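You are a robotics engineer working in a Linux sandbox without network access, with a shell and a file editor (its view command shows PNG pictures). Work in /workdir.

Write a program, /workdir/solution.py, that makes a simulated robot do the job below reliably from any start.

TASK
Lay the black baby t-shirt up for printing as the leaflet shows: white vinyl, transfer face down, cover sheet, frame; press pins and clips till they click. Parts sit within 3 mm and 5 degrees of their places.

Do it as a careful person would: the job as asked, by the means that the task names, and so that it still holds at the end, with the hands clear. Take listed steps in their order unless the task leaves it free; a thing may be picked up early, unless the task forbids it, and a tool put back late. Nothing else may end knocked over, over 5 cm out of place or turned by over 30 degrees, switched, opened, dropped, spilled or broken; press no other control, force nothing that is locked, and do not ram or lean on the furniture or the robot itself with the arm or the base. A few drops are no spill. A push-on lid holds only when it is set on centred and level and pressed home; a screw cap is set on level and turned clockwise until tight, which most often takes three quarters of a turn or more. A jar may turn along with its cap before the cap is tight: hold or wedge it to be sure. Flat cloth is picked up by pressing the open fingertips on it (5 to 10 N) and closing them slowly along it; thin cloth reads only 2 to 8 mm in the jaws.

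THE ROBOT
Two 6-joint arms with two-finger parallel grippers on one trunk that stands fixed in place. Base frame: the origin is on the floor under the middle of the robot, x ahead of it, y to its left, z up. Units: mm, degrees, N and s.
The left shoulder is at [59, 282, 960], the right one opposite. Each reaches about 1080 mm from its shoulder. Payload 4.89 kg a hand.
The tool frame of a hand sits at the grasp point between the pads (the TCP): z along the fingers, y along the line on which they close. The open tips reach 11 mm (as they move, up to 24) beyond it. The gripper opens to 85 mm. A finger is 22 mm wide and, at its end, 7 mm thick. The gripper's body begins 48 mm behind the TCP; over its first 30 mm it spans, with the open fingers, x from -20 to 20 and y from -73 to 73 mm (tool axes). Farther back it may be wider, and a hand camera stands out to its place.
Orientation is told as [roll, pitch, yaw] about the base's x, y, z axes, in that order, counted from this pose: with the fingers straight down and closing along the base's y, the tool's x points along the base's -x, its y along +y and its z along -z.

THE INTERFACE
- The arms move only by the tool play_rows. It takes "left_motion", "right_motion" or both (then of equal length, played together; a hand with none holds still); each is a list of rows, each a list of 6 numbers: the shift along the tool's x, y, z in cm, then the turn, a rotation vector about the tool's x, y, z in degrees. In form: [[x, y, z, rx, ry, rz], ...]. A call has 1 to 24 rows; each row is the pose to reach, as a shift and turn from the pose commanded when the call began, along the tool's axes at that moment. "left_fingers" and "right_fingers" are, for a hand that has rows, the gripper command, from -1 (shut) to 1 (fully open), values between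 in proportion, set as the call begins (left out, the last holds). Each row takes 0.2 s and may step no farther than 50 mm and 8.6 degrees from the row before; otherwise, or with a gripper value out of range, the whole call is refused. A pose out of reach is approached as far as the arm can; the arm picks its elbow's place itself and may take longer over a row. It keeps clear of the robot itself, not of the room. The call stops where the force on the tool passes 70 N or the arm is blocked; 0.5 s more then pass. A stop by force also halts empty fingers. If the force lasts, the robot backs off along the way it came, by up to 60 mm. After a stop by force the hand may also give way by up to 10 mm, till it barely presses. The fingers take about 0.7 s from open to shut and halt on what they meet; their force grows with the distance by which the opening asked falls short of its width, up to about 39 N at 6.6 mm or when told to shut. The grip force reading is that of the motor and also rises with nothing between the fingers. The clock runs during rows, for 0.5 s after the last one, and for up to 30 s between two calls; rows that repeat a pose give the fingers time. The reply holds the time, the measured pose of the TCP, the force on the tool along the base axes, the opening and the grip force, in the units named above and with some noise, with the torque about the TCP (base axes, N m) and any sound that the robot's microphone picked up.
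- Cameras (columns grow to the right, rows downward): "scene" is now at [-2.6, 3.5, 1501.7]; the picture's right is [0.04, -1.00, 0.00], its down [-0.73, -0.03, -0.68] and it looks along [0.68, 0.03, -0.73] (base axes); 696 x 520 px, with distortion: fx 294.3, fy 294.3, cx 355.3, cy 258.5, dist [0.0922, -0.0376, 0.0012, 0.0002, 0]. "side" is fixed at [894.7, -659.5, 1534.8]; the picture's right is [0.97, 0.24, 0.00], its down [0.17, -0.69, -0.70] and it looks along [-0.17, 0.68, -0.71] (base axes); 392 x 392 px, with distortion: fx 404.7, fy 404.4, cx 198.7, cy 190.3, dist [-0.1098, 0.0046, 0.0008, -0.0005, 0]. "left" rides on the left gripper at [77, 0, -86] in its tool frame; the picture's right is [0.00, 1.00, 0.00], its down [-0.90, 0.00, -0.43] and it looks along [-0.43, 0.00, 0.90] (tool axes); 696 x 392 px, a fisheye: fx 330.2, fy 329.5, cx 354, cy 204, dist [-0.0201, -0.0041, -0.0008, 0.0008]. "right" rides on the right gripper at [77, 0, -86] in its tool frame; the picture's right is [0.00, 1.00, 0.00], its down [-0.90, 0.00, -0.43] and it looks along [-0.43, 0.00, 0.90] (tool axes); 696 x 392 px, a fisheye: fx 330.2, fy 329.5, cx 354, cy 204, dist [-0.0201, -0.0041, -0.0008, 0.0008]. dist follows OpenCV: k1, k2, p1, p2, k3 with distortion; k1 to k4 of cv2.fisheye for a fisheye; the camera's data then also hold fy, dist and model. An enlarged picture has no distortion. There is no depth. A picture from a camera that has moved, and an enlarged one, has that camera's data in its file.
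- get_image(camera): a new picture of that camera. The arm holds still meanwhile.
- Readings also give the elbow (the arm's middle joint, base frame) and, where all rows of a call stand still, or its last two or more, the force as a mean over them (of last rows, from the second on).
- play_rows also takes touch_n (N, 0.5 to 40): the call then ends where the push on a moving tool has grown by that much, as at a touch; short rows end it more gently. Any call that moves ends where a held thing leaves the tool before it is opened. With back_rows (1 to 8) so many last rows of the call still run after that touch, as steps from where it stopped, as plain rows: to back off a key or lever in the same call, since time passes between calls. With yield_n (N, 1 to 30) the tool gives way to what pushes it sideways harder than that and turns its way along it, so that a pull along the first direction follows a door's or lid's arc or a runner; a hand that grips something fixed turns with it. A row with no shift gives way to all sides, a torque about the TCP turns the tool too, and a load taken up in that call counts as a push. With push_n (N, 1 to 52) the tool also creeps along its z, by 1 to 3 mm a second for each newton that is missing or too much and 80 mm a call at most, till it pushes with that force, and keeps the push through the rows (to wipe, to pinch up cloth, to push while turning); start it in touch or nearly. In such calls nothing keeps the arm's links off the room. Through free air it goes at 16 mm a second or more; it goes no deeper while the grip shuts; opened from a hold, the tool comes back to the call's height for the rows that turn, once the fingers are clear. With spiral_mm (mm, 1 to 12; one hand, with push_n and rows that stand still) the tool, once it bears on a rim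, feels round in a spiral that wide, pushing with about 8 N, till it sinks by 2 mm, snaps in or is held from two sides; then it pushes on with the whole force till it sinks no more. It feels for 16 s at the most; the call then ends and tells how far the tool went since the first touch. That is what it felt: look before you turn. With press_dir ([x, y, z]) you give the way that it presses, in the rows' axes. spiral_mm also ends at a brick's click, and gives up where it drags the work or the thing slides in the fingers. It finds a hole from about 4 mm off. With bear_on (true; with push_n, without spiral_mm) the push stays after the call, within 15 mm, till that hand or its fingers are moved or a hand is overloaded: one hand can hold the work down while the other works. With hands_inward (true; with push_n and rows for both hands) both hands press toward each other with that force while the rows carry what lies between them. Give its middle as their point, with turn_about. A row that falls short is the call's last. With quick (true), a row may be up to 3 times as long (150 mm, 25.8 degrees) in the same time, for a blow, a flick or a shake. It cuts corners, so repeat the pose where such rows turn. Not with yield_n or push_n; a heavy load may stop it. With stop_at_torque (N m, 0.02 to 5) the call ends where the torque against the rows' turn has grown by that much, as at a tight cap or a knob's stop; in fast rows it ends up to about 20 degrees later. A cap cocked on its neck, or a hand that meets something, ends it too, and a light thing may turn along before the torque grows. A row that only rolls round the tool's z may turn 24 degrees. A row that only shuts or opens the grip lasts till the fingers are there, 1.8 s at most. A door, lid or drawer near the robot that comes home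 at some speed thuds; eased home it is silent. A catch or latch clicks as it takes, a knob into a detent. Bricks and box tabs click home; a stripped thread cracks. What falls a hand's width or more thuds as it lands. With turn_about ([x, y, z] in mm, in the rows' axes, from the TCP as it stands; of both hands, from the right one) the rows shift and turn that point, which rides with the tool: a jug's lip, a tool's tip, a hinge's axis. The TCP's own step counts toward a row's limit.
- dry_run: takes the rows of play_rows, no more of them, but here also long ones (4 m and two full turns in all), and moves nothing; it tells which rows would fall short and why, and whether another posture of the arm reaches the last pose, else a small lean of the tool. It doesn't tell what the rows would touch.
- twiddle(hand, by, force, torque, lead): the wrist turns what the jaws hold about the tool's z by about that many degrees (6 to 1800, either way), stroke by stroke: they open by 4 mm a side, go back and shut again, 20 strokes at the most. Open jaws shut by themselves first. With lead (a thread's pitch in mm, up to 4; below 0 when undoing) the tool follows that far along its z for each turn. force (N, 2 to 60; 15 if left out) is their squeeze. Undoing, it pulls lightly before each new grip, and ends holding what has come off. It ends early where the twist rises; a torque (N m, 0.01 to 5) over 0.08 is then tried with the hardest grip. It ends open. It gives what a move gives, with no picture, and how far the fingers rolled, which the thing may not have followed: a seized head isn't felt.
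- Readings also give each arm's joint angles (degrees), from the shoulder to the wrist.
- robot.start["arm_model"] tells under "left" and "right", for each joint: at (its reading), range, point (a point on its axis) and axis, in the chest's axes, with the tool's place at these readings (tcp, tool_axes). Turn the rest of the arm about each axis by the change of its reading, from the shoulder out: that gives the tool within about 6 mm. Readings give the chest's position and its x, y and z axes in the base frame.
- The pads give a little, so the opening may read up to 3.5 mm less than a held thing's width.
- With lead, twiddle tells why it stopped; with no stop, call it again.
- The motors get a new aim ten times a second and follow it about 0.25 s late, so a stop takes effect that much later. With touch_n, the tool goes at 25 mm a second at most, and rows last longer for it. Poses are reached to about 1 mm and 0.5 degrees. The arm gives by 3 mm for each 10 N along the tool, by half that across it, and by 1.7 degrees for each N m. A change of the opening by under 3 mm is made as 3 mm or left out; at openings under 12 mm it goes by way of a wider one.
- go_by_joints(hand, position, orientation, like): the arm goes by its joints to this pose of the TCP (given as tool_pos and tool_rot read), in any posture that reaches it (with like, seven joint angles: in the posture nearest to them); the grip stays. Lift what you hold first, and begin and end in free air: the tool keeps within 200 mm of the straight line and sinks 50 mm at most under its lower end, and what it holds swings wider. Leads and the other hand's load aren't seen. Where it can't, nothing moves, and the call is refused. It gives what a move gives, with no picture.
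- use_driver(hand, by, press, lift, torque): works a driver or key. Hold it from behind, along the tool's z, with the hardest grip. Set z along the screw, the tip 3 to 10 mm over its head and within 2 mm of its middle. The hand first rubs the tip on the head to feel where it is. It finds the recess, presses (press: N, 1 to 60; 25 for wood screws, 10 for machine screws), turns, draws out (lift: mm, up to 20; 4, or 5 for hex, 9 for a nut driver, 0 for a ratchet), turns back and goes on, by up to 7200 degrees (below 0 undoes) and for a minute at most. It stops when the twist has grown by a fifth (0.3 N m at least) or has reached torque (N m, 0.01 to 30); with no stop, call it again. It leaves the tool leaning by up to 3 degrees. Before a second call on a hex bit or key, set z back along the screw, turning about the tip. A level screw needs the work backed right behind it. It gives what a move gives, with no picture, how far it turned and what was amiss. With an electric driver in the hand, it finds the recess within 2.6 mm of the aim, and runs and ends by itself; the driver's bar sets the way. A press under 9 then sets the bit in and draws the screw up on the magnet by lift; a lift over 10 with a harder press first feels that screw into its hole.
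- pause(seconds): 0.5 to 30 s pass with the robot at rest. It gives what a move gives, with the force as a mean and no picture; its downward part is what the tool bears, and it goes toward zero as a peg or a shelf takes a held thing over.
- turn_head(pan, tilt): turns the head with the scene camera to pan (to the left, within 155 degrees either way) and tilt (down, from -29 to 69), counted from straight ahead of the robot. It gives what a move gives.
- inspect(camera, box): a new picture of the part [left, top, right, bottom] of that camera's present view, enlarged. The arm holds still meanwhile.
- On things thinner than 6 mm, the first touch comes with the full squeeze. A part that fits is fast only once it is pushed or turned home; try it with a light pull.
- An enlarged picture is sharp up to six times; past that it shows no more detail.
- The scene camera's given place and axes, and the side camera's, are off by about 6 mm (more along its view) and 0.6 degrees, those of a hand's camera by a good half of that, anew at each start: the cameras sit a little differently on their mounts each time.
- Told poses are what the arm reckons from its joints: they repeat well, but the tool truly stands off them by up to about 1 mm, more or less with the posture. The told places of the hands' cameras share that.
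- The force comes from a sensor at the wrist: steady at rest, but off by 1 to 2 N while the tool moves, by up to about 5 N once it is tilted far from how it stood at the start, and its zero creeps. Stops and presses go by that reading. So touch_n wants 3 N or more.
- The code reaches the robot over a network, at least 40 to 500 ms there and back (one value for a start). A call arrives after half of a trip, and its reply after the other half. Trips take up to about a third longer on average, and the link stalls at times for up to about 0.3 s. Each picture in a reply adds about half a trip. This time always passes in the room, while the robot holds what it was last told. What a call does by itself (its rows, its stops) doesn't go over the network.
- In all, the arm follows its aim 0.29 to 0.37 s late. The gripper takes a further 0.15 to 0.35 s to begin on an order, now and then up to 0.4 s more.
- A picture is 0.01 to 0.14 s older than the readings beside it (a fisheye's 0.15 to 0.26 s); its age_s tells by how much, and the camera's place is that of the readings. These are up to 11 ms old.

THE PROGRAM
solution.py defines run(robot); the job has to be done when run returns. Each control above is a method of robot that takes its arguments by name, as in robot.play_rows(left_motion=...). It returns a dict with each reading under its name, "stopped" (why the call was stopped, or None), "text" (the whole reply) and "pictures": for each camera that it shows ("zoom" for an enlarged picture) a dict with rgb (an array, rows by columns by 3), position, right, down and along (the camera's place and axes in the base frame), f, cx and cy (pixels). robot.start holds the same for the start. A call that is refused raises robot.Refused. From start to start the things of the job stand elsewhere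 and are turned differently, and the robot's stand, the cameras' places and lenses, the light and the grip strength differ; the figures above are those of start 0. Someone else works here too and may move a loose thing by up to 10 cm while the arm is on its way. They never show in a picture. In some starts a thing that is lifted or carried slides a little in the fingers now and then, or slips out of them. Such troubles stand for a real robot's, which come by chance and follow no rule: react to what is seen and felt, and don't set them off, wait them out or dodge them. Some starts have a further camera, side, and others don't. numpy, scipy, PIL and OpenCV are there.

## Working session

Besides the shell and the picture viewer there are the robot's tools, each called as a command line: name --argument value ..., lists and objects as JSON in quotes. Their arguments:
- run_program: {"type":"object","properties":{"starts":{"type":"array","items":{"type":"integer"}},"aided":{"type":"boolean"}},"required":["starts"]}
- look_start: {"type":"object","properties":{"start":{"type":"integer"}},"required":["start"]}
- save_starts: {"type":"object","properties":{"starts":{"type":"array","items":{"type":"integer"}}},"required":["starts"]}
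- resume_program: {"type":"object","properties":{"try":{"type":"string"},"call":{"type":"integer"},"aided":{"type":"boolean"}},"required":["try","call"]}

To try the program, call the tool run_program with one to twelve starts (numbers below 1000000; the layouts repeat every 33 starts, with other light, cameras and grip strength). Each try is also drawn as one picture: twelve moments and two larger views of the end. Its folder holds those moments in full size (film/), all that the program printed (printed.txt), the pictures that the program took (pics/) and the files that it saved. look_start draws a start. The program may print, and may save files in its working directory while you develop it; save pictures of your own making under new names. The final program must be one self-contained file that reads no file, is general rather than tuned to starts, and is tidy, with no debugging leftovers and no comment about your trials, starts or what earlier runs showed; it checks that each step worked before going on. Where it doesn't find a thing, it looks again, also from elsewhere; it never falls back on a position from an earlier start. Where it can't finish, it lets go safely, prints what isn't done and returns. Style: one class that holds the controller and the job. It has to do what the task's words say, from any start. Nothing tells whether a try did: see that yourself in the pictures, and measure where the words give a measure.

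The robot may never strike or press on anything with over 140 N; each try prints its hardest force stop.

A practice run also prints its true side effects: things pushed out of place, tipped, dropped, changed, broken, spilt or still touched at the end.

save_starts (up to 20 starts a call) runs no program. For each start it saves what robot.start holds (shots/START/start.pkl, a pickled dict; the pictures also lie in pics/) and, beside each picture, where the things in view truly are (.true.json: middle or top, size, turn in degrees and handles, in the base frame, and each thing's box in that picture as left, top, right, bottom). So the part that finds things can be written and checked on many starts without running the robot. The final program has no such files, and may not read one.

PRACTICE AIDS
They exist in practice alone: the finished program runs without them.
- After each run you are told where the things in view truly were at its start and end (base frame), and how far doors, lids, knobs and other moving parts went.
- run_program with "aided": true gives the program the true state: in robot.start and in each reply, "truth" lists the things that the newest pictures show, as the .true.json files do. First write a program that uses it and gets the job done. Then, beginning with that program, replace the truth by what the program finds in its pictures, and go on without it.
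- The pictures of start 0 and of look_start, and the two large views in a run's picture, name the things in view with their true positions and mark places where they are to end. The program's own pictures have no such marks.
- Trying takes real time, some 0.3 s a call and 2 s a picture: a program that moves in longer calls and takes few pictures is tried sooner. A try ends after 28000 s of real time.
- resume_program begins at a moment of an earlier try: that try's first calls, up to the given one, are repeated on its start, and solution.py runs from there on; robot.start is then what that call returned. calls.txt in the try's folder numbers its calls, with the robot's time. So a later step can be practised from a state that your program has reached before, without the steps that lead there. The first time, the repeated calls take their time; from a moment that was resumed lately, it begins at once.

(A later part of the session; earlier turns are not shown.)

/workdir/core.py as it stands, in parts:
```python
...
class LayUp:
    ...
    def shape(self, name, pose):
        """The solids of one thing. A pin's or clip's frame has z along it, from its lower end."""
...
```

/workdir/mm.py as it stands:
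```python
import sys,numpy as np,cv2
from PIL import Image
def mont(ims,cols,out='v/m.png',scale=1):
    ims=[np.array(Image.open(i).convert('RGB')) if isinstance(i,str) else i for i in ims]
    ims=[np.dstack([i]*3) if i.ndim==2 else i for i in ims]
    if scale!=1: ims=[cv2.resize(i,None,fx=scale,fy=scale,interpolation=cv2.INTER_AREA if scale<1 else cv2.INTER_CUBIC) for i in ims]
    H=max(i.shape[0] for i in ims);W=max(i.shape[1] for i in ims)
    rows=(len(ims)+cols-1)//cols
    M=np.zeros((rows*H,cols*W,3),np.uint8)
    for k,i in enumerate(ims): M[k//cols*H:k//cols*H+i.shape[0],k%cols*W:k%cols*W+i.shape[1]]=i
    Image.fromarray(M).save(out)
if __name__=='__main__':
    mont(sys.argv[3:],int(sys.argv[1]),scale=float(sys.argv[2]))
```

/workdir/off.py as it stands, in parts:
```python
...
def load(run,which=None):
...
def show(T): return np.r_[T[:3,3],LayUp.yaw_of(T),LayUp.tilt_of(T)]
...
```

run_program --starts '[41,42,43,44,45,46,47,37]' --aided true

```text
start 41: the program ran to its end; ended at 963 s after 450 calls; force stops 0; side effects: none; picture: runs/026_start41/film.png
truly, at the start (base frame, mm): silicone pad middle [791.0, 262.0, 732.0], turned -95.0 degrees; black baby t-shirt middle [1044.0, 269.0, 735.0], turned 101.0 degrees; white vinyl sheet middle [832.0, -189.0, 729.0], turned -89.0 degrees; sunrise transfer card middle [980.0, -172.0, 729.0], turned -91.0 degrees; brown cover sheet middle [675.0, -145.0, 729.0], turned -84.0 degrees; hold-down frame middle [963.0, 43.0, 732.0], turned -98.0 degrees; register pin middle [640.0, 20.0, 726.0], turned -96.0 degrees; register pin middle [693.0, 60.0, 726.0], turned -99.0 degrees; push clip middle [618.0, 75.0, 729.0], turned 31.0 degrees; push clip middle [917.0, 176.0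, 729.0], turned -105.0 degrees; push clip middle [626.0, 141.0, 729.0], turned -108.0 degrees; push clip middle [831.0, 163.0, 729.0], turned -173.0 degrees; pin block middle [650.0, 265.0, 727.0], turned -90.0 degrees; microfibre cloth middle [782.0, 602.0, 903.0], its own corners [[658.0, 472.0, 903.0], [902.0, 476.0, 904.0], [900.0, 723.0, 903.0], [657.0, 719.0, 904.0]], 100% lying open
truly, at the end (base frame, mm): silicone pad middle [806.0, 50.0, 755.0], turned -90.0 degrees; black baby t-shirt middle [810.0, 50.0, 764.0], turned -90.0 degrees; white vinyl sheet middle [773.0, 50.0, 771.0], turned -90.0 degrees; sunrise transfer card middle [773.0, 50.0, 772.0], turned -90.0 degrees; brown cover sheet middle [772.0, 51.0, 773.0], turned -90.0 degrees; hold-down frame middle [782.0, 51.0, 777.0], turned -90.0 degrees; register pin middle [782.0, -23.0, 756.0], turned -89.0 degrees; register pin middle [782.0, 123.0, 756.0], turned 177.0 degrees; push clip middle [739.0, -42.0, 778.0], turned -59.0 degrees; push clip middle [825.0, 142.0, 778.0], turned 160.0 degrees; push clip middle [739.0, 142.0, 778.0], turned -168.0 degrees; push clip middle [825.0, -42.0, 778.0], turned -83.0 degrees; pin block middle [650.0, 265.0, 727.0], turned -90.0 degrees; microfibre cloth middle [782.0, 602.0, 903.0], its own corners [[658.0, 472.0, 903.0], [902.0, 476.0, 904.0], [900.0, 723.0, 903.0], [657.0, 719.0, 904.0]], 100% lying open
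laid 12 cpu 69 wall 1180

start 42: the program ran to its end; ended at 1178 s after 578 calls; force stops 0; side effects: none; picture: runs/026_start42/film.png
truly, at the start (base frame, mm): silicone pad middle [777.0, 102.0, 732.0], turned 102.0 degrees; black baby t-shirt middle [1006.0, 163.0, 735.0], turned -88.0 degrees; white vinyl sheet middle [836.0, -272.0, 729.0], turned -88.0 degrees; sunrise transfer card middle [974.0, -276.0, 729.0], turned -92.0 degrees; brown cover sheet middle [690.0, -293.0, 729.0], turned -85.0 degrees; hold-down frame middle [956.0, -52.0, 732.0], turned -82.0 degrees; register pin middle [621.0, -117.0, 726.0], turned -12.0 degrees; register pin middle [667.0, -64.0, 726.0], turned -31.0 degrees; push clip middle [851.0, 215.0, 729.0], turned -130.0 degrees; push clip middle [731.0, 222.0, 729.0], turned 106.0 degrees; push clip middle [628.0, -173.0, 729.0], turned 40.0 degrees; push clip middle [634.0, 68.0, 729.0], turned -79.0 degrees; pin block middle [650.0, 165.0, 727.0], turned -90.0 degrees; microfibre cloth middle [782.0, 502.0, 903.0], its own corners [[658.0, 372.0, 903.0], [902.0, 376.0, 904.0], [900.0, 623.0, 903.0], [657.0, 619.0, 904.0]], 100% lying open; sponge middle [960.0, 390.0, 916.0]
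truly, at the end (base frame, mm): silicone pad middle [806.0, -50.0, 755.0], turned -90.0 degrees; black baby t-shirt middle [810.0, -49.0, 764.0], turned -90.0 degrees; white vinyl sheet middle [772.0, -50.0, 771.0], turned -90.0 degrees; sunrise transfer card middle [772.0, -49.0, 772.0], turned -90.0 degrees; brown cover sheet middle [772.0, -50.0, 773.0], turned -90.0 degrees; hold-down frame middle [782.0, -50.0, 777.0], turned -90.0 degrees; register pin middle [782.0, 23.0, 756.0], turned -102.0 degrees; register pin middle [782.0, -123.0, 756.0], turned -94.0 degrees; push clip middle [739.0, -142.0, 778.0], turned 140.0 degrees; push clip middle [825.0, -142.0, 778.0], turned -144.0 degrees; push clip middle [825.0, 42.0, 778.0], turned -50.0 degrees; push clip middle [739.0, 42.0, 778.0], turned -172.0 degrees; microfibre cloth middle [782.0, 502.0, 903.0], its own corners [[658.0, 372.0, 903.0], [902.0, 376.0, 904.0], [900.0, 623.0, 903.0], [657.0, 619.0, 904.0]], 100% lying open
truly, parts that move: right double base unit door turns from 0 (shut) to 108 (open) degrees: 0 at the start, 0 to 0 on the way, 0 at the end
laid 12 cpu 95 wall 1364

start 43: the program ran to its end; ended at 949 s after 420 calls; force stops 0; side effects: none; picture: runs/026_start43/film.png
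truly, at the start (base frame, mm): silicone pad middle [727.0, 267.0, 732.0], turned -92.0 degrees; black baby t-shirt middle [925.0, 282.0, 735.0], turned -93.0 degrees; white vinyl sheet middle [771.0, -152.0, 729.0], turned -85.0 degrees; sunrise transfer card middle [919.0, -190.0, 729.0], turned -87.0 degrees; brown cover sheet middle [627.0, -188.0, 729.0], turned -87.0 degrees; hold-down frame middle [915.0, 33.0, 732.0], turned 89.0 degrees; register pin middle [740.0, 175.0, 726.0], turned -82.0 degrees; register pin middle [596.0, 347.0, 726.0], turned 136.0 degrees; push clip middle [762.0, 381.0, 729.0], turned 21.0 degrees; push clip middle [654.0, 114.0, 729.0], turned -105.0 degrees; push clip middle [579.0, 42.0, 729.0], turned -125.0 degrees; push clip middle [581.0, 121.0, 729.0], turned -26.0 degrees; pin block middle [600.0, 265.0, 727.0], turned -90.0 degrees; microfibre cloth middle [732.0, 602.0, 903.0], its own corners [[608.0, 472.0, 903.0], [852.0, 476.0, 904.0], [850.0, 723.0, 903.0], [607.0, 719.0, 904.0]], 100% lying open; grooved post middle [850.0, -382.0, 802.0], turned -90.0 degrees; sponge middle [910.0, 490.0, 916.0]
truly, at the end (base frame, mm): silicone pad middle [756.0, 49.0, 755.0], turned -90.0 degrees; black baby t-shirt middle [761.0, 49.0, 764.0], turned -90.0 degrees; white vinyl sheet middle [723.0, 50.0, 771.0], turned -90.0 degrees; sunrise transfer card middle [723.0, 50.0, 772.0], turned -90.0 degrees; brown cover sheet middle [677.0, -114.0, 751.0], turned -92.0 degrees; hold-down frame middle [915.0, 33.0, 732.0], turned 89.0 degrees; register pin middle [732.0, -23.0, 756.0], turned -59.0 degrees; register pin middle [732.0, 123.0, 756.0], turned -130.0 degrees; push clip middle [762.0, 381.0, 729.0], turned 21.0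 degrees; push clip middle [654.0, 114.0, 729.0], turned -105.0 degrees; push clip middle [579.0, 42.0, 729.0], turned -125.0 degrees; push clip middle [581.0, 121.0, 729.0], turned -26.0 degrees; grooved post middle [850.0, -382.0, 802.0], turned -90.0 degrees; grooved post middle [912.0, -382.0, 802.0], turned -90.0 degrees; mountain panel middle [849.0, -485.0, 795.0], turned -90.0 degrees; peg board middle [943.0, -382.0, 757.0], turned -90.0 degrees
truly, parts that move: right double base unit door turns from 0 (shut) to 108 (open) degrees: 0 at the start, 0 to 0 on the way, 0 at the end; small spray bottle trigger turns from 0 (shut) to 20 (open) degrees: -0 at the start, -0 to -0 on the way, -0 at the end
ERR Setback('the cover is not where it was')
laid 6 cpu 76 wall 1072

start 44: the program ran to its end; ended at 1139 s after 528 calls; force stops 0; side effects: none; picture: runs/026_start44/film.png
truly, at the start (base frame, mm): silicone pad middle [734.0, 165.0, 732.0], turned -88.0 degrees; black baby t-shirt middle [980.0, 184.0, 735.0], turned -93.0 degrees; white vinyl sheet middle [765.0, -253.0, 729.0], turned -83.0 degrees; sunrise transfer card middle [926.0, -289.0, 729.0], turned -89.0 degrees; brown cover sheet middle [622.0, -266.0, 729.0], turned -88.0 degrees; hold-down frame middle [921.0, -52.0, 732.0], turned -88.0 degrees; register pin middle [596.0, 256.0, 726.0], turned 128.0 degrees; register pin middle [790.0, 285.0, 726.0], turned 81.0 degrees; push clip middle [575.0, 24.0, 729.0], turned -52.0 degrees; push clip middle [645.0, -103.0, 729.0], turned -139.0 degrees; push clip middle [729.0, 64.0, 729.0], turned 117.0 degrees; push clip middle [684.0, 61.0, 729.0], turned -151.0 degrees; microfibre cloth middle [732.0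, 502.0, 903.0], its own corners [[608.0, 372.0, 903.0], [852.0, 376.0, 904.0], [850.0, 623.0, 903.0], [607.0, 619.0, 904.0]], 100% lying open; pin block middle [600.0, 165.0, 727.0], turned -90.0 degrees; sponge middle [910.0, 390.0, 916.0]
truly, at the end (base frame, mm): silicone pad middle [757.0, -49.0, 755.0], turned -90.0 degrees; black baby t-shirt middle [761.0, -50.0, 764.0], turned -91.0 degrees; white vinyl sheet middle [723.0, -49.0, 771.0], turned -90.0 degrees; sunrise transfer card middle [723.0, -50.0, 772.0], turned -90.0 degrees; brown cover sheet middle [723.0, -51.0, 773.0], turned -90.0 degrees; hold-down frame middle [733.0, -49.0, 777.0], turned -90.0 degrees; register pin middle [732.0, -123.0, 756.0], turned -81.0 degrees; register pin middle [732.0, 23.0, 756.0], turned -101.0 degrees; push clip middle [689.0, 42.0, 778.0], turned -97.0 degrees; push clip middle [689.0, -142.0, 778.0], turned 131.0 degrees; push clip middle [775.0, -142.0, 778.0], turned -20.0 degrees; push clip middle [775.0, 42.0, 778.0], turned 164.0 degrees; microfibre cloth middle [732.0, 502.0, 903.0], its own corners [[608.0, 372.0, 903.0], [852.0, 376.0, 904.0], [850.0, 623.0, 903.0], [607.0, 619.0, 904.0]], 100% lying open; pin block middle [600.0, 165.0, 727.0], turned -90.0 degrees
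truly, parts that move: small spray bottle trigger turns from 0 (shut) to 20 (open) degrees: -0 at the start, -0 to -0 on the way, -0 at the end; right double base unit door turns from 0 (shut) to 108 (open) degrees: 0 at the start, 0 to 0 on the way, 0 at the end
laid 12 cpu 104 wall 1360

start 45: the program ran to its end; ended at 1206 s after 506 calls; force stops 0; side effects: none; picture: runs/026_start45/film.png
truly, at the start (base frame, mm): silicone pad middle [792.0, 194.0, 732.0], turned -87.0 degrees; black baby t-shirt middle [1000.0, 164.0, 735.0], turned -93.0 degrees; white vinyl sheet middle [842.0, -291.0, 729.0], turned -91.0 degrees; sunrise transfer card middle [980.0, -272.0, 729.0], turned -91.0 degrees; brown cover sheet middle [667.0, -252.0, 729.0], turned -68.0 degrees; hold-down frame middle [956.0, -61.0, 732.0], turned -85.0 degrees; register pin middle [612.0, 17.0, 726.0], turned 121.0 degrees; register pin middle [685.0, 249.0, 726.0], turned -69.0 degrees; push clip middle [691.0, 62.0, 729.0], turned -18.0 degrees; push clip middle [784.0, 60.0, 729.0], turned 104.0 degrees; push clip middle [679.0, -16.0, 729.0], turned 172.0 degrees; push clip middle [655.0, -108.0, 729.0], turned 118.0 degrees; pin block middle [650.0, 165.0, 727.0], turned -90.0 degrees; grooved post middle [900.0, -482.0, 802.0], turned -90.0 degrees; microfibre cloth middle [782.0, 502.0, 903.0], its own corners [[658.0, 372.0, 903.0], [902.0, 376.0, 904.0], [900.0, 623.0, 903.0], [657.0, 619.0, 904.0]], 100% lying open; grooved post middle [962.0, -482.0, 802.0], turned -90.0 degrees
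truly, at the end (base frame, mm): silicone pad middle [807.0, -50.0, 755.0], turned -90.0 degrees; black baby t-shirt middle [811.0, -51.0, 764.0], turned -90.0 degrees; white vinyl sheet middle [773.0, -50.0, 771.0], turned -90.0 degrees; sunrise transfer card middle [773.0, -50.0, 772.0], turned -90.0 degrees; brown cover sheet middle [773.0, -50.0, 773.0], turned -90.0 degrees; hold-down frame middle [783.0, -49.0, 777.0], turned -90.0 degrees; register pin middle [782.0, -123.0, 756.0], turned -88.0 degrees; register pin middle [782.0, 23.0, 756.0], turned -89.0 degrees; push clip middle [739.0, -142.0, 778.0], turned -63.0 degrees; push clip middle [825.0, -142.0, 778.0], turned -31.0 degrees; push clip middle [825.0, 42.0, 778.0], turned 109.0 degrees; push clip middle [739.0, 42.0, 778.0], turned 60.0 degrees; microfibre cloth middle [782.0, 502.0, 903.0], its own corners [[658.0, 372.0, 903.0], [902.0, 376.0, 904.0], [900.0, 623.0, 903.0], [657.0, 619.0, 904.0]], 100% lying open
truly, parts that move: right double base unit door turns from 0 (shut) to 108 (open) degrees: 0 at the start, 0 to 0 on the way, 0 at the end
laid 12 cpu 84 wall 1404

start 46: the program ran to its end; ended at 4290 s after 2454 calls; force stops 6, the hardest at 73 N; side effects: none; picture: runs/026_start46/film.png
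truly, at the start (base frame, mm): silicone pad middle [791.0, 224.0, 732.0], turned -10.0 degrees; black baby t-shirt middle [985.0, 206.0, 735.0], turned -90.0 degrees; white vinyl sheet middle [838.0, -229.0, 729.0], turned -86.0 degrees; sunrise transfer card middle [980.0, -222.0, 729.0], turned -91.0 degrees; brown cover sheet middle [694.0, -230.0, 729.0], turned -92.0 degrees; hold-down frame middle [945.0, -4.0, 732.0], turned -78.0 degrees; register pin middle [669.0, 303.0, 726.0], turned 69.0 degrees; register pin middle [666.0, 108.0, 726.0], turned 158.0 degrees; push clip middle [609.0, 104.0, 729.0], turned -106.0 degrees; push clip middle [603.0, -210.0, 729.0], turned 10.0 degrees; push clip middle [704.0, -7.0, 729.0], turned -86.0 degrees; push clip middle [623.0, -92.0, 729.0], turned 29.0 degrees; pin block middle [650.0, 215.0, 727.0], turned -90.0 degrees; microfibre cloth middle [782.0, 552.0, 903.0], its own corners [[658.0, 422.0, 903.0], [902.0, 426.0, 904.0], [900.0, 673.0, 903.0], [657.0, 669.0, 904.0]], 100% lying open; sponge middle [960.0, 440.0, 916.0]
truly, at the end (base frame, mm): silicone pad middle [807.0, 0.0, 755.0], turned -90.0 degrees; black baby t-shirt middle [811.0, -1.0, 764.0], turned -90.0 degrees; white vinyl sheet middle [773.0, -1.0, 771.0], turned -90.0 degrees; sunrise transfer card middle [773.0, -1.0, 772.0], turned -90.0 degrees; brown cover sheet middle [773.0, -1.0, 773.0], turned -90.0 degrees; hold-down frame middle [783.0, -1.0, 777.0], turned -90.0 degrees; register pin middle [782.0, 73.0, 756.0], turned 179.0 degrees; register pin middle [782.0, -73.0, 756.0], turned -93.0 degrees; push clip middle [739.0, 92.0, 778.0], turned 155.0 degrees; push clip middle [727.0, 46.0, 774.0], turned -121.0 degrees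; push clip middle [739.0, -92.0, 778.0], turned -41.0 degrees; push clip middle [754.0, -86.0, 777.0], turned 144.0 degrees; grooved post middle [900.0, -432.0, 802.0], turned -90.0 degrees; grooved post middle [962.0, -432.0, 802.0], turned -90.0 degrees; mountain panel middle [899.0, -535.0, 795.0], turned -90.0 degrees; peg board middle [993.0, -432.0, 757.0], turned -90.0 degrees
truly, parts that move: right double base unit door turns from 0 (shut) to 108 (open) degrees: 0 at the start, 0 to 0 on the way, 0 at the end; small spray bottle trigger turns from 0 (shut) to 20 (open) degrees: -0 at the start, -0 to -0 on the way, -0 at the end
ERR Astray('the clip 3 was not found')
laid 10 cpu 351 wall 8521

start 47: the program ran to its end; ended at 1040 s after 499 calls; force stops 0; side effects: none; picture: runs/026_start47/film.png
truly, at the start (base frame, mm): silicone pad middle [763.0, 155.0, 732.0], turned -89.0 degrees; black baby t-shirt middle [981.0, 201.0, 735.0], turned 129.0 degrees; white vinyl sheet middle [845.0, -278.0, 729.0], turned -89.0 degrees; sunrise transfer card middle [980.0, -272.0, 729.0], turned -91.0 degrees; brown cover sheet middle [670.0, -281.0, 729.0], turned -90.0 degrees; hold-down frame middle [938.0, -65.0, 732.0], turned -94.0 degrees; register pin middle [661.0, 61.0, 726.0], turned -178.0 degrees; register pin middle [646.0, -42.0, 726.0], turned -154.0 degrees; push clip middle [756.0, -202.0, 729.0], turned -5.0 degrees; push clip middle [714.0, 61.0, 729.0], turned 151.0 degrees; push clip middle [696.0, -101.0, 729.0], turned -60.0 degrees; push clip middle [778.0, -163.0, 729.0], turned -133.0 degrees; microfibre cloth middle [782.0, 502.0, 903.0], its own corners [[658.0, 372.0, 903.0], [902.0, 376.0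, 904.0], [900.0, 623.0, 903.0], [657.0, 619.0, 904.0]], 100% lying open; sponge middle [960.0, 390.0, 916.0]; pin block middle [650.0, 165.0, 727.0], turned -90.0 degrees; small spray bottle middle [1100.0, 420.0, 1012.0], turned -90.0 degrees
truly, at the end (base frame, mm): silicone pad middle [807.0, -50.0, 755.0], turned -90.0 degrees; black baby t-shirt middle [811.0, -50.0, 764.0], turned -90.0 degrees; white vinyl sheet middle [773.0, -50.0, 771.0], turned -90.0 degrees; sunrise transfer card middle [772.0, -51.0, 772.0], turned -90.0 degrees; brown cover sheet middle [772.0, -49.0, 773.0], turned -90.0 degrees; hold-down frame middle [783.0, -50.0, 777.0], turned -90.0 degrees; register pin middle [782.0, -123.0, 756.0], turned -91.0 degrees; register pin middle [782.0, 23.0, 756.0], turned -142.0 degrees; push clip middle [739.0, 42.0, 778.0], turned -95.0 degrees; push clip middle [825.0, 42.0, 778.0], turned 61.0 degrees; push clip middle [739.0, -142.0, 778.0], turned -135.0 degrees; push clip middle [825.0, -142.0, 778.0], turned -88.0 degrees; microfibre cloth middle [782.0, 502.0, 903.0], its own corners [[658.0, 372.0, 903.0], [902.0, 376.0, 904.0], [900.0, 623.0, 903.0], [657.0, 619.0, 904.0]], 100% lying open
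truly, parts that move: small spray bottle trigger turns from 0 (shut) to 20 (open) degrees: -0 at the start, -0 to -0 on the way, -0 at the end
laid 12 cpu 89 wall 1242

start 37: the program ran to its end; ended at 1157 s after 557 calls; force stops 0; side effects: none; picture: runs/026_start37/film.png
truly, at the start (base frame, mm): silicone pad middle [754.0, 142.0, 732.0], turned -176.0 degrees; black baby t-shirt middle [949.0, 178.0, 735.0], turned 5.0 degrees; white vinyl sheet middle [790.0, -258.0, 729.0], turned -85.0 degrees; sunrise transfer card middle [930.0, -272.0, 729.0], turned -91.0 degrees; brown cover sheet middle [645.0, -281.0, 729.0], turned -88.0 degrees; hold-down frame middle [898.0, -50.0, 732.0], turned -94.0 degrees; register pin middle [633.0, -61.0, 726.0], turned 48.0 degrees; register pin middle [638.0, 100.0, 726.0], turned -123.0 degrees; push clip middle [609.0, 252.0, 729.0], turned 96.0 degrees; push clip middle [585.0, 95.0, 729.0], turned 112.0 degrees; push clip middle [604.0, -141.0, 729.0], turned -12.0 degrees; push clip middle [557.0, -188.0, 729.0], turned 36.0 degrees; microfibre cloth middle [732.0, 502.0, 903.0], its own corners [[608.0, 372.0, 903.0], [852.0, 376.0, 904.0], [850.0, 623.0, 903.0], [607.0, 619.0, 904.0]], 100% lying open; sponge middle [910.0, 390.0, 916.0]; grooved post middle [850.0, -482.0, 802.0], turned -90.0 degrees; small spray bottle middle [1050.0, 420.0, 1012.0], turned -90.0 degrees
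truly, at the end (base frame, mm): silicone pad middle [757.0, -51.0, 755.0], turned -90.0 degrees; black baby t-shirt middle [761.0, -51.0, 764.0], turned -90.0 degrees; white vinyl sheet middle [722.0, -51.0, 771.0], turned -90.0 degrees; sunrise transfer card middle [722.0, -51.0, 772.0], turned -90.0 degrees; brown cover sheet middle [723.0, -49.0, 773.0], turned -90.0 degrees; hold-down frame middle [732.0, -49.0, 777.0], turned 90.0 degrees; register pin middle [732.0, 23.0, 756.0], turned -101.0 degrees; register pin middle [732.0, -123.0, 756.0], turned -89.0 degrees; push clip middle [775.0, -142.0, 778.0], turned -175.0 degrees; push clip middle [775.0, 42.0, 778.0], turned 22.0 degrees; push clip middle [689.0, 42.0, 778.0], turned -57.0 degrees; push clip middle [689.0, -142.0, 778.0], turned -7.0 degrees; microfibre cloth middle [732.0, 502.0, 903.0], its own corners [[608.0, 372.0, 903.0], [852.0, 376.0, 904.0], [850.0, 623.0, 903.0], [607.0, 619.0, 904.0]], 100% lying open; pin block middle [600.0, 165.0, 727.0], turned -90.0 degrees
truly, parts that move: right double base unit door turns from 0 (shut) to 108 (open) degrees: 0 at the start, 0 to 0 on the way, 0 at the end
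laid 12 cpu 98 wall 1355
```

```bash
cd /workdir; for d in runs/026_*; do echo "== $d"; grep -E "SETBACK|>>|dropped" $d/log.txt | grep -v "heard: snap" | cut -c1-130 | head -14; done; for d in runs/026_*; do grep -E "rests" $d/log.txt | sed 's/^\[[^]]*\] rests//' | awk 'NR%2==0' | tr -s ' ' | tr '\n' '|'; echo; done
```

```text
== runs/026_start37
[85 t=207]    >> stopped in row 4 (right hand): the held thing left the tool; the commanded pose is now the measured one 85.3 0.0
[85 t=207] dropped at [781. 145. 800.  90.   0.]
[85 t=207] SETBACK the pad left the fingers
[296 t=682]    >> stopped in row 5 (right hand): the held thing left the tool; the commanded pose is now the measured one 84.7 0.0
[296 t=682] dropped at [ 799. -258.  800.  -86.    0.]
[296 t=682] SETBACK the vinyl left the fingers
== runs/026_start41
[415 t=893] SETBACK the clip 3 is not where it was
== runs/026_start42
[381 t=783]    >> stopped in row 6 (right hand): the held thing left the tool; the commanded pose is now the measured one 85.2 0.0
[381 t=783] dropped at [959. -50. 801.  98.   0.]
[381 t=783] SETBACK the frame left the fingers
== runs/026_start43
[119 t=275]    >> stopped in row 4 (right hand): the held thing left the tool; the commanded pose is now the measured one 84.8 0.0
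[119 t=275] dropped at [ 705.  259.  814. -126.   93.]
[119 t=275] SETBACK the pin 1 left the fingers
[354 t=766]    >> stopped in row 8 (left hand): the held thing left the tool; the commanded pose is now the measured one 0.0 85.2
[354 t=766] dropped at [694. -46. 800. -89.   0.]
[354 t=766] SETBACK the cover left the fingers
[375 t=822] SETBACK the cover is not where it was
[385 t=850] SETBACK the fingers met something over the cover
[397 t=885] SETBACK the fingers met something over the cover
[405 t=907] SETBACK the cover is not where it was
[412 t=927] SETBACK the cover is not where it was
[419 t=947] SETBACK the cover is not where it was
== runs/026_start44
[448 t=974] SETBACK the clip 4 is not where it was
[456 t=999] SETBACK the clip 4 is not where it was
== runs/026_start45
[468 t=1122] SETBACK the clip 3 is not where it was
== runs/026_start46
[456 t=888] SETBACK the clip 4 did not click
[609 t=1170]    >> stops so far: 1, the hardest at 73 N | stopped in row 3 (left hand): the force on the tool passed its limit at 
[610 t=1172]    >> stops so far: 1, the hardest at 73 N 15.7 85.1
[611 t=1173]    >> stops so far: 1, the hardest at 73 N 15.7 85.1
[612 t=1174]    >> stops so far: 1, the hardest at 73 N 15.7 85.1
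[613 t=1176]    >> stops so far: 1, the hardest at 73 N 15.7 85.1
[614 t=1177]    >> stops so far: 1, the hardest at 73 N 15.7 85.1
[615 t=1178]    >> stops so far: 1, the hardest at 73 N 15.7 85.1
[616 t=1180]    >> stops so far: 1, the hardest at 73 N 15.7 85.1
[617 t=1181]    >> stops so far: 1, the hardest at 73 N 15.7 85.1
[618 t=1182]    >> stops so far: 1, the hardest at 73 N 15.7 85.1
[619 t=1183]    >> stops so far: 1, the hardest at 73 N 15.7 85.1
[620 t=1185]    >> stops so far: 1, the hardest at 73 N 15.7 85.1
[621 t=1186]    >> stops so far: 1, the hardest at 73 N 15.7 85.1
== runs/026_start47
[132 t=287]    >> stopped in row 9 (left hand): the held thing left the tool; the commanded pose is now the measured one 0.0 85.2
[132 t=287] dropped at [ 668.   -3.  771. -113.   74.]
[132 t=287] SETBACK the pin 1 left the fingers
[232 t=527] SETBACK the shirt does not go down
 0.84 [0.85 0.38 1.19 0.03 0.66 0.03]| 0.77 [ 0.4 0.33 0.08 -0.06 -0.28 0.06]| 0.91 [ 0.91 0.52 0.59 0.06 -0.15 0.15]| 0.9 [ 0.57 0.34 0.65 0.24 -0.43 -0.11]| 0.87 [-1.04 1.14 -0.35 0.09 0.01 0.32]| 0.7 [-0.45 -0.82 0.34 0.12 0.38 -0.15]|
 0.69 [-0.45 -0.25 1.06 -0.19 -0.13 -0.01]| 0.81 [-0.27 -0.52 -0.21 -0.37 -0.02 -0.52]| 0.78 [-0.35 0.02 0.92 0.5 0.13 -0.06]| 0.85 [ 0.04 0.63 1.62 0.21 0.04 -0.71]| 0.78 [-0.98 -0.29 0.06 0.85 0.21 -0.31]| 0.87 [ 0.3 -0.47 0.55 -0.1 -0.29 0.22]|
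 0.89 [-0.72 -0.05 0.92 -0.07 -0.16 -0.32]| 0.8 [-0.88 -1.47 -0.26 0.03 -0.1 0.07]| 0.77 [ 0.13 -0.36 -0.16 0.76 0. -0.31]| 0.84 [-1.35 0.13 0.32 0.1 -0.17 0.29]| 0.86 [-0.47 -0.05 -0.27 0.14 -0.01 0.35]| 0.66 [ 0.5 0.03 0.09 -0. 0.29 -0.19]|
 0.82 [ 0.3 -0. 0.29 -0.15 -0.22 -0.13]| 0.78 [ 0.2 0.28 -0.3 -0.1 -0.86 -0.19]| 0.92 [-0.12 0.41 0.02 0.37 -0.12 -0.21]| 0.84 [ 0.39 0.24 0.72 0.09 -0.2 -0.37]|
 0.81 [-0.61 0.29 0.71 0.23 0.64 0.03]| 0.69 [-0.53 -0.07 0.61 -0.18 -0.79 -0.52]| 0.72 [-0.49 0.55 0.74 1.01 0.11 -0.44]| 0.69 [-0.1 0.39 1.1 0.18 -0.17 -0.2 ]| 0.73 [ 0.32 0.93 -0.31 0.91 -0.24 0.16]| 0.75 [-0.21 0.02 0.47 -0.19 -0.35 0.31]|
 0.71 [-0.32 0.54 0.2 -0.32 0.22 0.1 ]| 0.78 [ 0.51 -0.05 -0.15 -0.27 -0.65 -0.58]| 0.74 [-0.24 0.3 0. 1.03 -0.02 0.14]| 0.89 [ 0.12 0.59 0.46 0.55 -0.41 0.12]| 0.81 [-0.4 0.73 0.1 0.41 -0.22 -0.13]| 0.78 [ 0.09 0.39 -0.28 -0.02 0.15 0.14]|
 0.73 [-0.51 0.28 0.92 0.06 0.48 0.1 ]| 0.64 [-0.73 -0.1 -0.1 0.08 -0.19 0.11]| 0.86 [-0.2 0.48 -0.07 0.2 0.03 -0.12]| 0.9 [-0.02 0.45 0.51 0.27 -0.27 0.01]| 0.85 [-0.37 0.87 -0.3 0.2 -0.09 -0.03]| 0.77 [ 0.44 0.42 0.74 0.15 -0.06 0.17]|
 0.61 [-0.06 0.07 0.17 0.1 0.7 0.24]| 0.78 [ 0.22 0.49 0.09 -0.08 0.05 0.18]| 0.74 [ 0.23 0.57 0.14 0.59 0.03 -0.02]| 0.68 [ 0.12 0.1 0.82 0.06 -0.01 0.06]| 0.77 [-0.95 0.41 -0.12 0.32 0.29 -0.14]| 0.8 [ 0.06 -0.65 -0.01 -0.47 -0.06 0.04]|
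```

```bash
cd /workdir && awk -F'[][ ]' '$2>=385 && $2<=760' runs/026_start46/log.txt | grep -v "stops so far: [0-9], the hardest at 73 N [0-9]" | grep -vE "lifted|width|down |== c" | cut -c1-230 | head -70
```

```text
[386 t=774] laid [ 0.17  0.63  0.75  0.02  0.16 -0.01] [ 0.1 -0.2  1.4]
[392 t=785] rests 0.78 [ 0.66  0.02  1.52  0.27 -0.39 -0.01]
[392 t=785] rests 0.77 [ 0.44  0.42  0.74  0.15 -0.06  0.17]
[392 t=785]       true-model frame [-0.1  1.6  0.4] tilt 0 0 yaw -90.0 90
[394 t=795]       true-model clip 4 [ 0.1 -0.1 -0.1] tilt 0 0 yaw 10.0 0
[394 t=795] MOVE clip 4 lay left lean 0.0 w 16.0 out [0. 0. 0.] from [ 603. -210.  720.    0.    0.] goal [739.  91. 769. -45.   0.]
[396 t=799] remeasure clip 4 1.0 [-1.08 -0.47 -0.    0.    0.    0.  ]
[404 t=813]       true-model clip 4 [ 0.7  0.1 -0.1] tilt 0 0 yaw 10.0 0
[406 t=817]       true-model clip 4 [ 1.5  1.9 50. ] tilt 28 0 yaw -53.0 -45
[412 t=824]       true-model clip 4 [ 1.6  3.  51.3] tilt 27 0 yaw -53.0 -45
[427 t=846]    push 1@0.8 5@0.8 9@0.6 10@-0.9 13@-1.0 15@-1.6 18@-2.5 23@-2.5 26@-2.5 31@-2.5 35@-2.5 38@-2.5 43@-2.6 46@-2.6 51@-2.6
[427 t=846] pushed False [ 1.4  -3.34 -2.6   0.07 -0.39  0.21] 13.4
[435 t=857]       true-model clip 4 [  1.9 -10.4  -1.1] tilt 0 0 yaw 22.0 -45
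[455 t=886]    push 1@-1.8 2@-2.3 6@-2.5 11@-2.6 14@-2.7 18@-2.9 22@-3.0 26@-3.2 30@-3.1 32@-3.2 36@-3.3 40@-3.5 44@-3.8 41@-6.4 44@-6.6 47@-6.6 51@-6.8
[456 t=888] SETBACK the clip 4 did not click
[471 t=919] stock ['clip 4'] {'platen': [782.0, -1.0], 'clip 1': [623.0, -92.0], 'clip 2': [704.0, -8.0], 'clip 3': [609.0, 104.0], 'block': [649.0, 214.0]}
[487 t=961] stock ['clip 4'] {'platen': [782.0, -1.0], 'clip 1': [623.0, -93.0], 'clip 2': [704.0, -8.0], 'clip 3': [609.0, 104.0], 'block': [649.0, 214.0]}
[504 t=1008] stock ['clip 4'] {'platen': [782.0, -1.0], 'clip 1': [704.0, -7.0], 'clip 2': [623.0, -93.0], 'clip 3': [609.0, 104.0], 'block': [650.0, 214.0]}
[506 t=1027]       true-model clip 3 [-1.  -0.9 -0.1] tilt 0 0 yaw -106.0 0
[506 t=1027] MOVE clip 3 lay left lean 0.0 w 16.0 out [0. 0. 0.] from [610. 105. 720.   0.   0.] goal [739.  91. 769. -90.   0.]
[511 t=1043] remeasure clip 3 0.96 [-0.68 -1.22 -0.   -0.    0.    0.  ]
[517 t=1054]       true-model clip 3 [ 0.1  1.2 -0.3] tilt 0 0 yaw -106.0 0
[519 t=1058]       true-model clip 3 [ 0.3  0.1 -0.2] tilt 0 0 yaw 164.0 -90
[525 t=1065]       true-model clip 3 [0.6 0.4 4. ] tilt 1 0 yaw 160.0 -90
[538 t=1082]    push -23@11.9 -20@11.6 -18@11.7 -13@11.6 -10@11.6 -6@11.6 -2@11.5 2@11.6 6@11.6 10@11.6 14@11.5 18@11.4 22@11.3
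[544 t=1088]       true-model clip 3 [0.6 0.1 4.6] tilt 1 0 yaw 160.0 -90
[560 t=1109]    push -34@11.6 -33@11.4 -28@11.3 -24@11.2 -19@11.2 -18@11.1 -14@11.1 -10@11.1 -6@11.1 -2@11.1 2@11.1 6@11.1 10@11.1 14@11.2 18@11.1 22@11.1
[567 t=1117]       true-model clip 3 [0.2 0.9 4.8] tilt 1 1 yaw 159.0 -90
[584 t=1139]    push -38@11.6 -35@11.5 -31@11.4 -27@11.3 -23@11.2 -19@11.2 -17@11.0 -13@11.0 -9@10.9 -6@10.9 -1@10.9 2@10.9 6@10.9 11@10.9 14@10.9 19@10.9 22@10.8
[591 t=1147]       true-model clip 3 [0.2 0.7 4.9] tilt 1 0 yaw 159.0 -90
[609 t=1170]    >> stops so far: 1, the hardest at 73 N | stopped in row 3 (left hand): the force on the tool passed its limit at 73 N (the readings are from after the stop); the commanded pose is now the measured one 15.7 85.1
[616 t=1180]    push -47@11.6 -42@11.4 -38@11.3 -36@11.3 -32@11.2 -29@11.1 -24@11.0 -20@10.9 -16@10.9 -12@10.9 -9@10.9 -5@10.9 -0@10.9 4@10.9 7@10.9 11@10.9 15@10.8 -46@11.3 -43@11.2 -39@11.1 -35@11.0 -31@10.9 -26@10.9 -24@10.8
[623 t=1187]       true-model clip 3 [0.8 0.8 5.6] tilt 1 0 yaw 159.0 -90
[635 t=1203]    push -19@11.8 -15@11.6 -10@11.5 -6@11.4 -4@11.3 -0@11.3 4@11.2 8@10.9 11@10.8 16@10.8 19@10.8 23@10.8
[642 t=1211]       true-model clip 3 [0.4 0.1 5.4] tilt 0 0 yaw 159.0 -90
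[656 t=1229]    push -28@11.5 -26@11.4 -21@11.3 -18@11.2 -14@11.1 -9@11.0 -8@11.0 -4@11.0 0@10.9 5@10.9 8@10.9 12@10.9 17@10.9 20@10.9
[662 t=1236]       true-model clip 3 [0.1 0.3 4.9] tilt 0 0 yaw 159.0 -90
[677 t=1255]    push -32@11.8 -29@11.6 -25@11.5 -21@11.4 -17@11.3 -15@11.2 -11@11.1 -7@11.0 -3@10.9 1@10.9 4@10.9 9@10.9 12@10.9 17@10.8 20@10.8
[684 t=1263]       true-model clip 3 [0.7 0.4 4.8] tilt 1 0 yaw 159.0 -90
[701 t=1285]    push -37@11.6 -35@11.5 -31@11.4 -27@11.3 -23@11.2 -19@11.1 -15@11.1 -11@11.0 -7@10.9 -3@10.9 1@10.9 3@10.9 7@10.9 11@10.9 15@10.9 19@10.9 23@10.8
[708 t=1293]       true-model clip 3 [0.4 0.3 4.9] tilt 0 0 yaw 159.0 -90
[725 t=1315]    >> stops so far: 2, the hardest at 73 N | stopped in row 3 (left hand): the force on the tool passed its limit at 71 N (the readings are from after the stop); the commanded pose is now the measured one 15.7 85.1
[733 t=1326]    push -50@11.8 -46@11.6 -43@11.5 -39@11.4 -35@11.3 -31@11.0 -27@10.9 -25@10.9 -21@10.9 -17@10.8 -13@10.8 -9@10.8 -5@10.8 -1@10.8 3@10.7 7@10.7 -51@11.3 -47@11.3 -43@11.2 -39@11.1 -35@11.0 -31@10.9 -27@10.8 -23@10.8
[735 t=1329] SETBACK the clip 3 does not find its place
[743 t=1351]       true-model clip 2 [-0.8 -0.1 -0.1] tilt 0 0 yaw 29.0 0
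[743 t=1351] MOVE clip 2 lay left lean -0.0 w 16.0 out [0. 0. 0.] from [624. -92. 720.  -0.   0.] goal [739.  91. 769. -90.   0.]
[745 t=1354] remeasure clip 2 1.0 [-0.78 -0.85 -0.   -0.   -0.    0.  ]
[752 t=1367]       true-model clip 2 [ 0.1  0.7 -0.4] tilt 0 0 yaw 29.0 0
[754 t=1371]       true-model clip 2 [ 0.4  0.7 -0.3] tilt 0 0 yaw -61.0 -90
[757 t=1374]       true-model clip 2 [ 0.   0.7 -0.3] tilt 0 0 yaw -60.0 -90
```

```bash
cd /workdir && awk -F'[][ ]' '$2>=396 && $2<=412' runs/026_start46/log.txt | cut -c1-200; python3 - <<'E'
from off import *
J,V=load('026_start46',lambda v:False)
ims=[cv2.resize(v['rgb'],(400,400*v['rgb'].shape[0]//v['rgb'].shape[1])) for v in V if 396<=v['n']<=436]
print([v['n'] for v in V if 396<=v['n']<=436])
for v in V:
    if 404<=v['n']<=436: print(v['n'],show(v['tool']),[(t['centre'],t['tilt']) for t in v['truth'] if 'clip' in t['name']])
mont(ims,3)
E
```

```text
[396 t=799] remeasure clip 4 1.0 [-1.08 -0.47 -0.    0.    0.    0.  ]
[400 t=808] down False [ 0.    0.06 -0.  ] [ 0.3 -0.5 -1. ]
[401 t=809] width 16.0 44.8 [-0.1 -0.3 -0.9]
[403 t=813] lifted 16.0 [-0.3  0.2 -0.2] [-0.05, -0.03, -0.02]
[404 t=813]       true-model clip 4 [ 0.7  0.1 -0.1] tilt 0 0 yaw 10.0 0
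[406 t=817]       true-model clip 4 [ 1.5  1.9 50. ] tilt 28 0 yaw -53.0 -45
[412 t=824]       true-model clip 4 [ 1.6  3.  51.3] tilt 27 0 yaw -53.0 -45
[396, 404, 406, 412, 435]
404 [ 601.3  -210.    798.4   -43.33  179.78] [([609.0, 104.0, 729.0], 0), ([602.0, -210.0, 779.0], 0), ([704.0, -7.0, 729.0], 0), ([623.0, -92.0, 729.0], 0)]
406 [739.6  92.  858.3 144.9 179.9] [([609.0, 104.0, 729.0], 0), ([741.0, 94.0, 889.0], 28), ([704.0, -7.0, 729.0], 0), ([623.0, -92.0, 729.0], 0)]
412 [ 738.5    91.1   809.   -147.72  179.64] [([609.0, 104.0, 729.0], 0), ([740.0, 94.0, 841.0], 27), ([704.0, -7.0, 729.0], 0), ([623.0, -92.0, 729.0], 0)]
435 [ 738.8    90.8   843.8  -147.72  179.64] [([609.0, 104.0, 729.0], 0), ([741.0, 81.0, 777.0], 0), ([704.0, -7.0, 729.0], 0), ([623.0, -92.0, 729.0], 0)]
```

View /workdir/v/m.png

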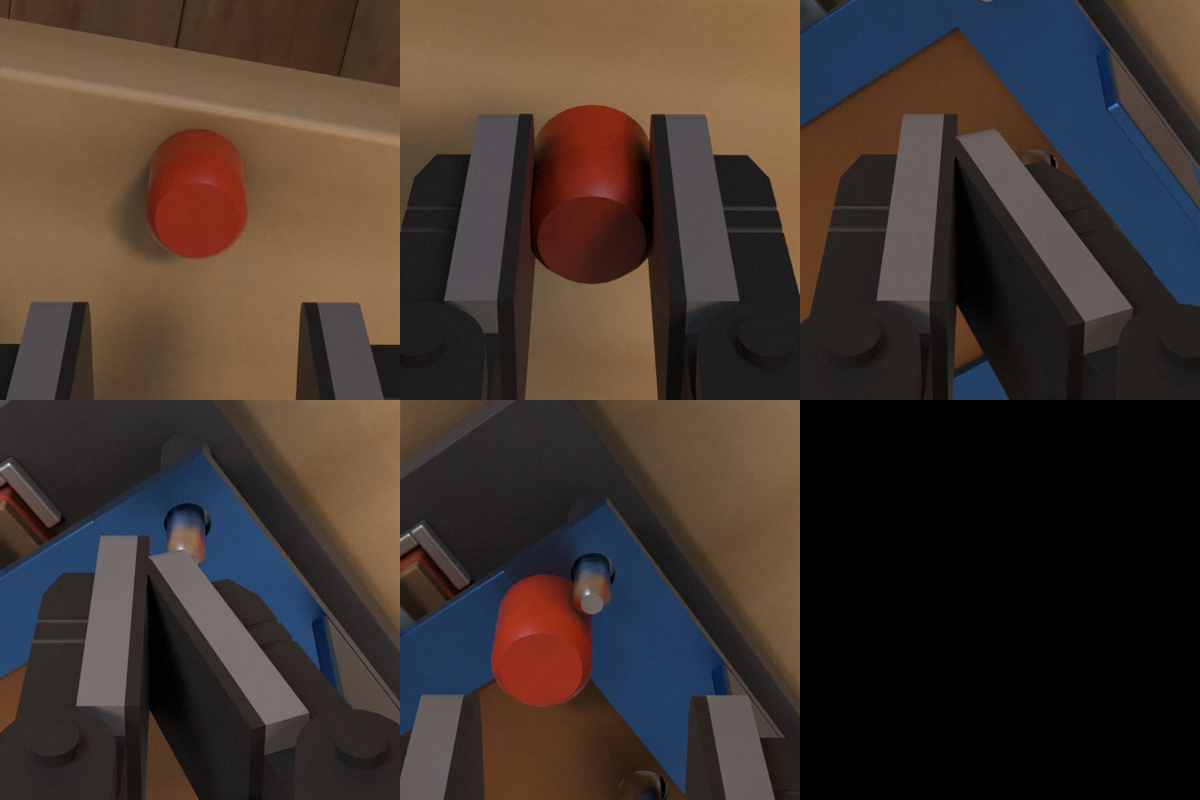

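```bash
cd /workdir && cat > sl.py <<'E'
import sys,re,glob,numpy as np
for d in sorted(sum([glob.glob(f'runs/{p}_*') for p in sys.argv[1:]],[])):
    out=[]
    for l in open(d+'/log.txt'):
        n=int(l[1:].split()[0])
        if n>700: break
        m=re.search(r'\] hold (\S+) \[(.*)\]',l)
        if m:
            v=np.array(m[2].split(),float)
            if np.abs(v[:3]).max()>2 or np.abs(v[3:]).max()>2 or float(m[1])<0.55: out.append(f'{n} hold {m[1]} {v.round(1)}')
        m=re.search(r'true-model (.*?) \[(.*)\] tilt (\d+) (\d+)',l)
        if m:
            v=np.array(m[2].split(),float)
            if np.abs(v).max()>2.3 or abs(int(m[3])-int(m[4]))>2: out.append(f'{n} TM {m[1]} {v} {m[3]}/{m[4]}')
    print(d[5:],*out[:12],sep='\n    ')
E
python3 sl.py 025 026 | cut -c1-100
```

```text
025_start33
025_start34
    275 TM pin 2 [-0.   0.1  2.4] 0/0
025_start35
025_start36Traceback (most recent call last):
  File "/workdir/sl.py", line 5, in <module>
    n=int(l[1:].split()[0])
ValueError: invalid literal for int() with base 10: 'File'
```

```bash
cd /workdir && sed -i "s/^        n=int(l\[1:\].split()\[0\])/        if l[0]!='[': continue\n        n=int(l[1:].split()[0])/" sl.py && python3 sl.py 025 026 | cut -c1-100 | tail -n +5
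```

```text
025_start36
025_start37
025_start39
    194 TM pin 2 [-4.5  1.5 -1.4] 95/95
    199 TM pin 2 [-5.2  1.7 -1.4] 95/95
    208 TM pin 2 [-2.5  0.8  0.1] 95/95
    210 TM pin 2 [ 0.5 -0.7  2.7] 0/0
    214 TM pin 2 [ 0.1 -0.2  2.9] 1/0
025_start40
    138 TM pad [ 0.1 -0.6 -4.8] 3/0
    138 hold 0.88 [ 0.1 -0.  -3.4  0.3 -3.  -0.5]
    258 TM pin 2 [ 0.1 -0.1 -2.7] 108/95
    260 TM pin 2 [-0.1 -0.2 -3.5] 108/95
025_start50
    70 TM pad [ 0.7 -0.1 -4.7] 5/0
    70 hold 0.48 [ 1.5  0.  -1.3 -1.  -0.1  0.2]
    72 TM pad [ 0.2  0.9 -2.4] 4/0
    72 hold 0.72 [-0.6  0.  -2.   1.3 -4.8 -0.2]
026_start37
    249 TM shirt [-0.7 -0.8 -3.7] 3/0
    249 hold 0.85 [-0.5  0.  -4.9  2.4  0.1  0. ]
026_start41
    164 TM pin 1 [0.7 0.9 0.2] 3/0
    188 hold 0.45 [ 0.  -0.   0.4  1.9  0.2  0. ]
    190 hold 0.45 [-0.   0.  -0.  -0.1  0.3  0. ]
    257 TM transfer [-0.2  0.  -8. ] 1/0
    257 hold 0.5 [ 0.6 -0.   0.   1.2  0.   0.5]
    259 TM transfer [ 0.3  0.4 -8.3] 2/0
    259 hold 0.33 [-0.1 -0.  -0.4 -0.2 -0.6  0.1]
    284 hold 0.96 [ 0.4 -0.1 -1.7  0.1 -2.2 -0.1]
026_start42
    284 TM shirt [ 1.1 -0.2 -5.3] 1/0
    286 TM shirt [ 0.5  1.  -3.2] 0/0
026_start43
    97 TM pin 1 [ 1.1 -0.8  1.7] 85/95
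    101 TM pin 1 [0.4 1.2 2. ] 84/95
    373 TM cover [ 5.9 -6.3 22.1] 16/0
    378 TM cover [ 2.1 -4.8 22.1] 16/0
    389 TM cover [ 2.2 -4.  21.1] 15/0
    400 TM cover [ 4.8 -3.7 21.1] 15/0
    408 TM cover [ 4.3 -2.7 21.1] 15/0
    416 TM cover [ 4.8 -3.4 21.1] 15/0
026_start44
    95 TM pin 1 [ 0.  -0.7  0.1] 89/95
    100 TM pin 1 [-0.2 -0.3  0.5] 89/95
    149 TM pin 2 [ 0.4  4.8 -0.3] 96/95
    226 TM shirt [-3.4 -1.8 -0.5] 0/0
    239 TM shirt [-2.7  0.7 -0.5] 0/0
026_start45
026_start46
    112 TM pin 1 [1.2 2.7 0.1] 95/95
    217 TM pin 2 [-0.1  0.6  3.4] 1/0
    296 TM vinyl [ 0.4  0.3 -3.2] 3/1
    296 hold 0.98 [-0.4 -0.1 -2.4  0.2  2.7  0.1]
    381 TM frame [ 0.8  1.1 -4.7] 1/1
    381 hold 0.5 [ 0.6 -0.1 -3.8 -0.2 -0.5  0. ]
    383 hold 0.52 [-0.4 -0.  -1.   0.   0.3 -0.1]
    406 TM clip 4 [ 1.5  1.9 50. ] 28/0
    412 TM clip 4 [ 1.6  3.  51.3] 27/0
    435 TM clip 4 [  1.9 -10.4  -1.1] 0/0
    525 TM clip 3 [0.6 0.4 4. ] 1/0
    544 TM clip 3 [0.6 0.1 4.6] 1/0
026_start47
    199 hold 0.84 [ 0.2 -0.   0.7  3.7 -0.1 -0.1]
    201 TM shirt [-0.6 -0.5 -2.3] 4/0
    222 TM shirt [ 0.1 -0.6 -7.6] 2/0
    224 TM shirt [ 0.6 -0.6 -6.9] 3/0
    328 TM cover [-0.  -0.6 -4.6] 4/0
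    330 TM cover [-0.3  1.  -2.8] 5/0
    330 hold 0.97 [-0.6  0.  -2.  -1.5 -5.1 -0.7]
```

```bash
cd /workdir && for r in 41 44 45; do grep -B4 -A3 "is not where" runs/026_start$r/log.txt | grep -v "==" | cut -c1-170; done; python3 - <<'E'
from off import *
ims=[]
for r,ns in ((41,[415]),(44,[448,456]),(45,[468])):
    J,V=load(f'026_start{r}',lambda v:False)
    for v in V:
        if v['n'] in ns: ims.append(cv2.resize(v['rgb'],(300,300*v['rgb'].shape[0]//v['rgb'].shape[1])))
mont(ims,4)
E
```

```text
[413 t=887]       true-model clip 3 [-0.1  0.3 -0.4] tilt 0 0 yaw -173.0 0
[413 t=887] MOVE clip 3 lay left lean 0.0 w 16.0 out [0. 2. 0.] from [831. 163. 720.   0.   0.] goal [825. -42. 769.  90.   0.]
[415 t=893] remeasure clip 3 0.0 [-0.  0.  0.  0. -0. -0.]
[415 t=893] SETBACK the clip 3 is not where it was
[418 t=898]       true-model clip 3 [-0.1 -1.4 -0.4] tilt 0 0 yaw -173.0 0
[418 t=898] MOVE clip 3 lay left lean -0.0 w 16.0 out [0. 0. 0.] from [831. 164. 720.  -0.   0.] goal [825. -42. 769.  90.   0.]
[445 t=964]       true-model clip 4 [-0.1  0.8 -0.5] tilt 0 0 yaw 117.0 0
[445 t=964] MOVE clip 4 lay left lean 10.0 w 16.0 out [0. 2. 0.] from [729.  63. 720.  -0.   0.] goal [775.  42. 769. -45.   0.]
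[448 t=974] remeasure clip 4 0.0 [ 0.  0.  0. -0.  0.  0.]
[448 t=974] SETBACK the clip 4 is not where it was
[451 t=982]       true-model clip 4 [-0.5 -1.4 -0.5] tilt 0 0 yaw 117.0 0
[451 t=982] MOVE clip 4 lay right lean 10.0 w 16.0 out [0. 0. 0.] from [729.  65. 720.   0.   0.] goal [ 776. -142.  769. -135.    0.]
[456 t=999] remeasure clip 4 0.0 [ 0.  0.  0. -0. -0.  0.]
[456 t=999] SETBACK the clip 4 is not where it was
[459 t=1007]       true-model clip 4 [-0.4 -0.8 -0.5] tilt 0 0 yaw 117.0 0
[459 t=1007] MOVE clip 4 lay right lean -10.0 w 16.0 out [0. 0. 0.] from [729.  65. 720.  -0.   0.] goal [ 776. -142.  769. -135.    0.]
[463 t=1102]       true-model clip 3 [-0.6 -0.5  0. ] tilt 0 0 yaw 104.0 0
[463 t=1102] MOVE clip 3 lay right lean 10.0 w 16.0 out [0. 6. 0.] from [785.  61. 720.   0.   0.] goal [ 825. -141.  769. -135.    0.]
[468 t=1122] remeasure clip 3 0.0 [ 0. -0.  0. -0. -0. -0.]
[468 t=1122] SETBACK the clip 3 is not where it was
[471 t=1127]       true-model clip 3 [-0.7 -1.   0. ] tilt 0 0 yaw 104.0 0
[471 t=1127] MOVE clip 3 lay right lean -10.0 w 16.0 out [0. 4. 0.] from [785.  61. 720.   0.   0.] goal [ 825. -141.  769. -135.    0.]
```

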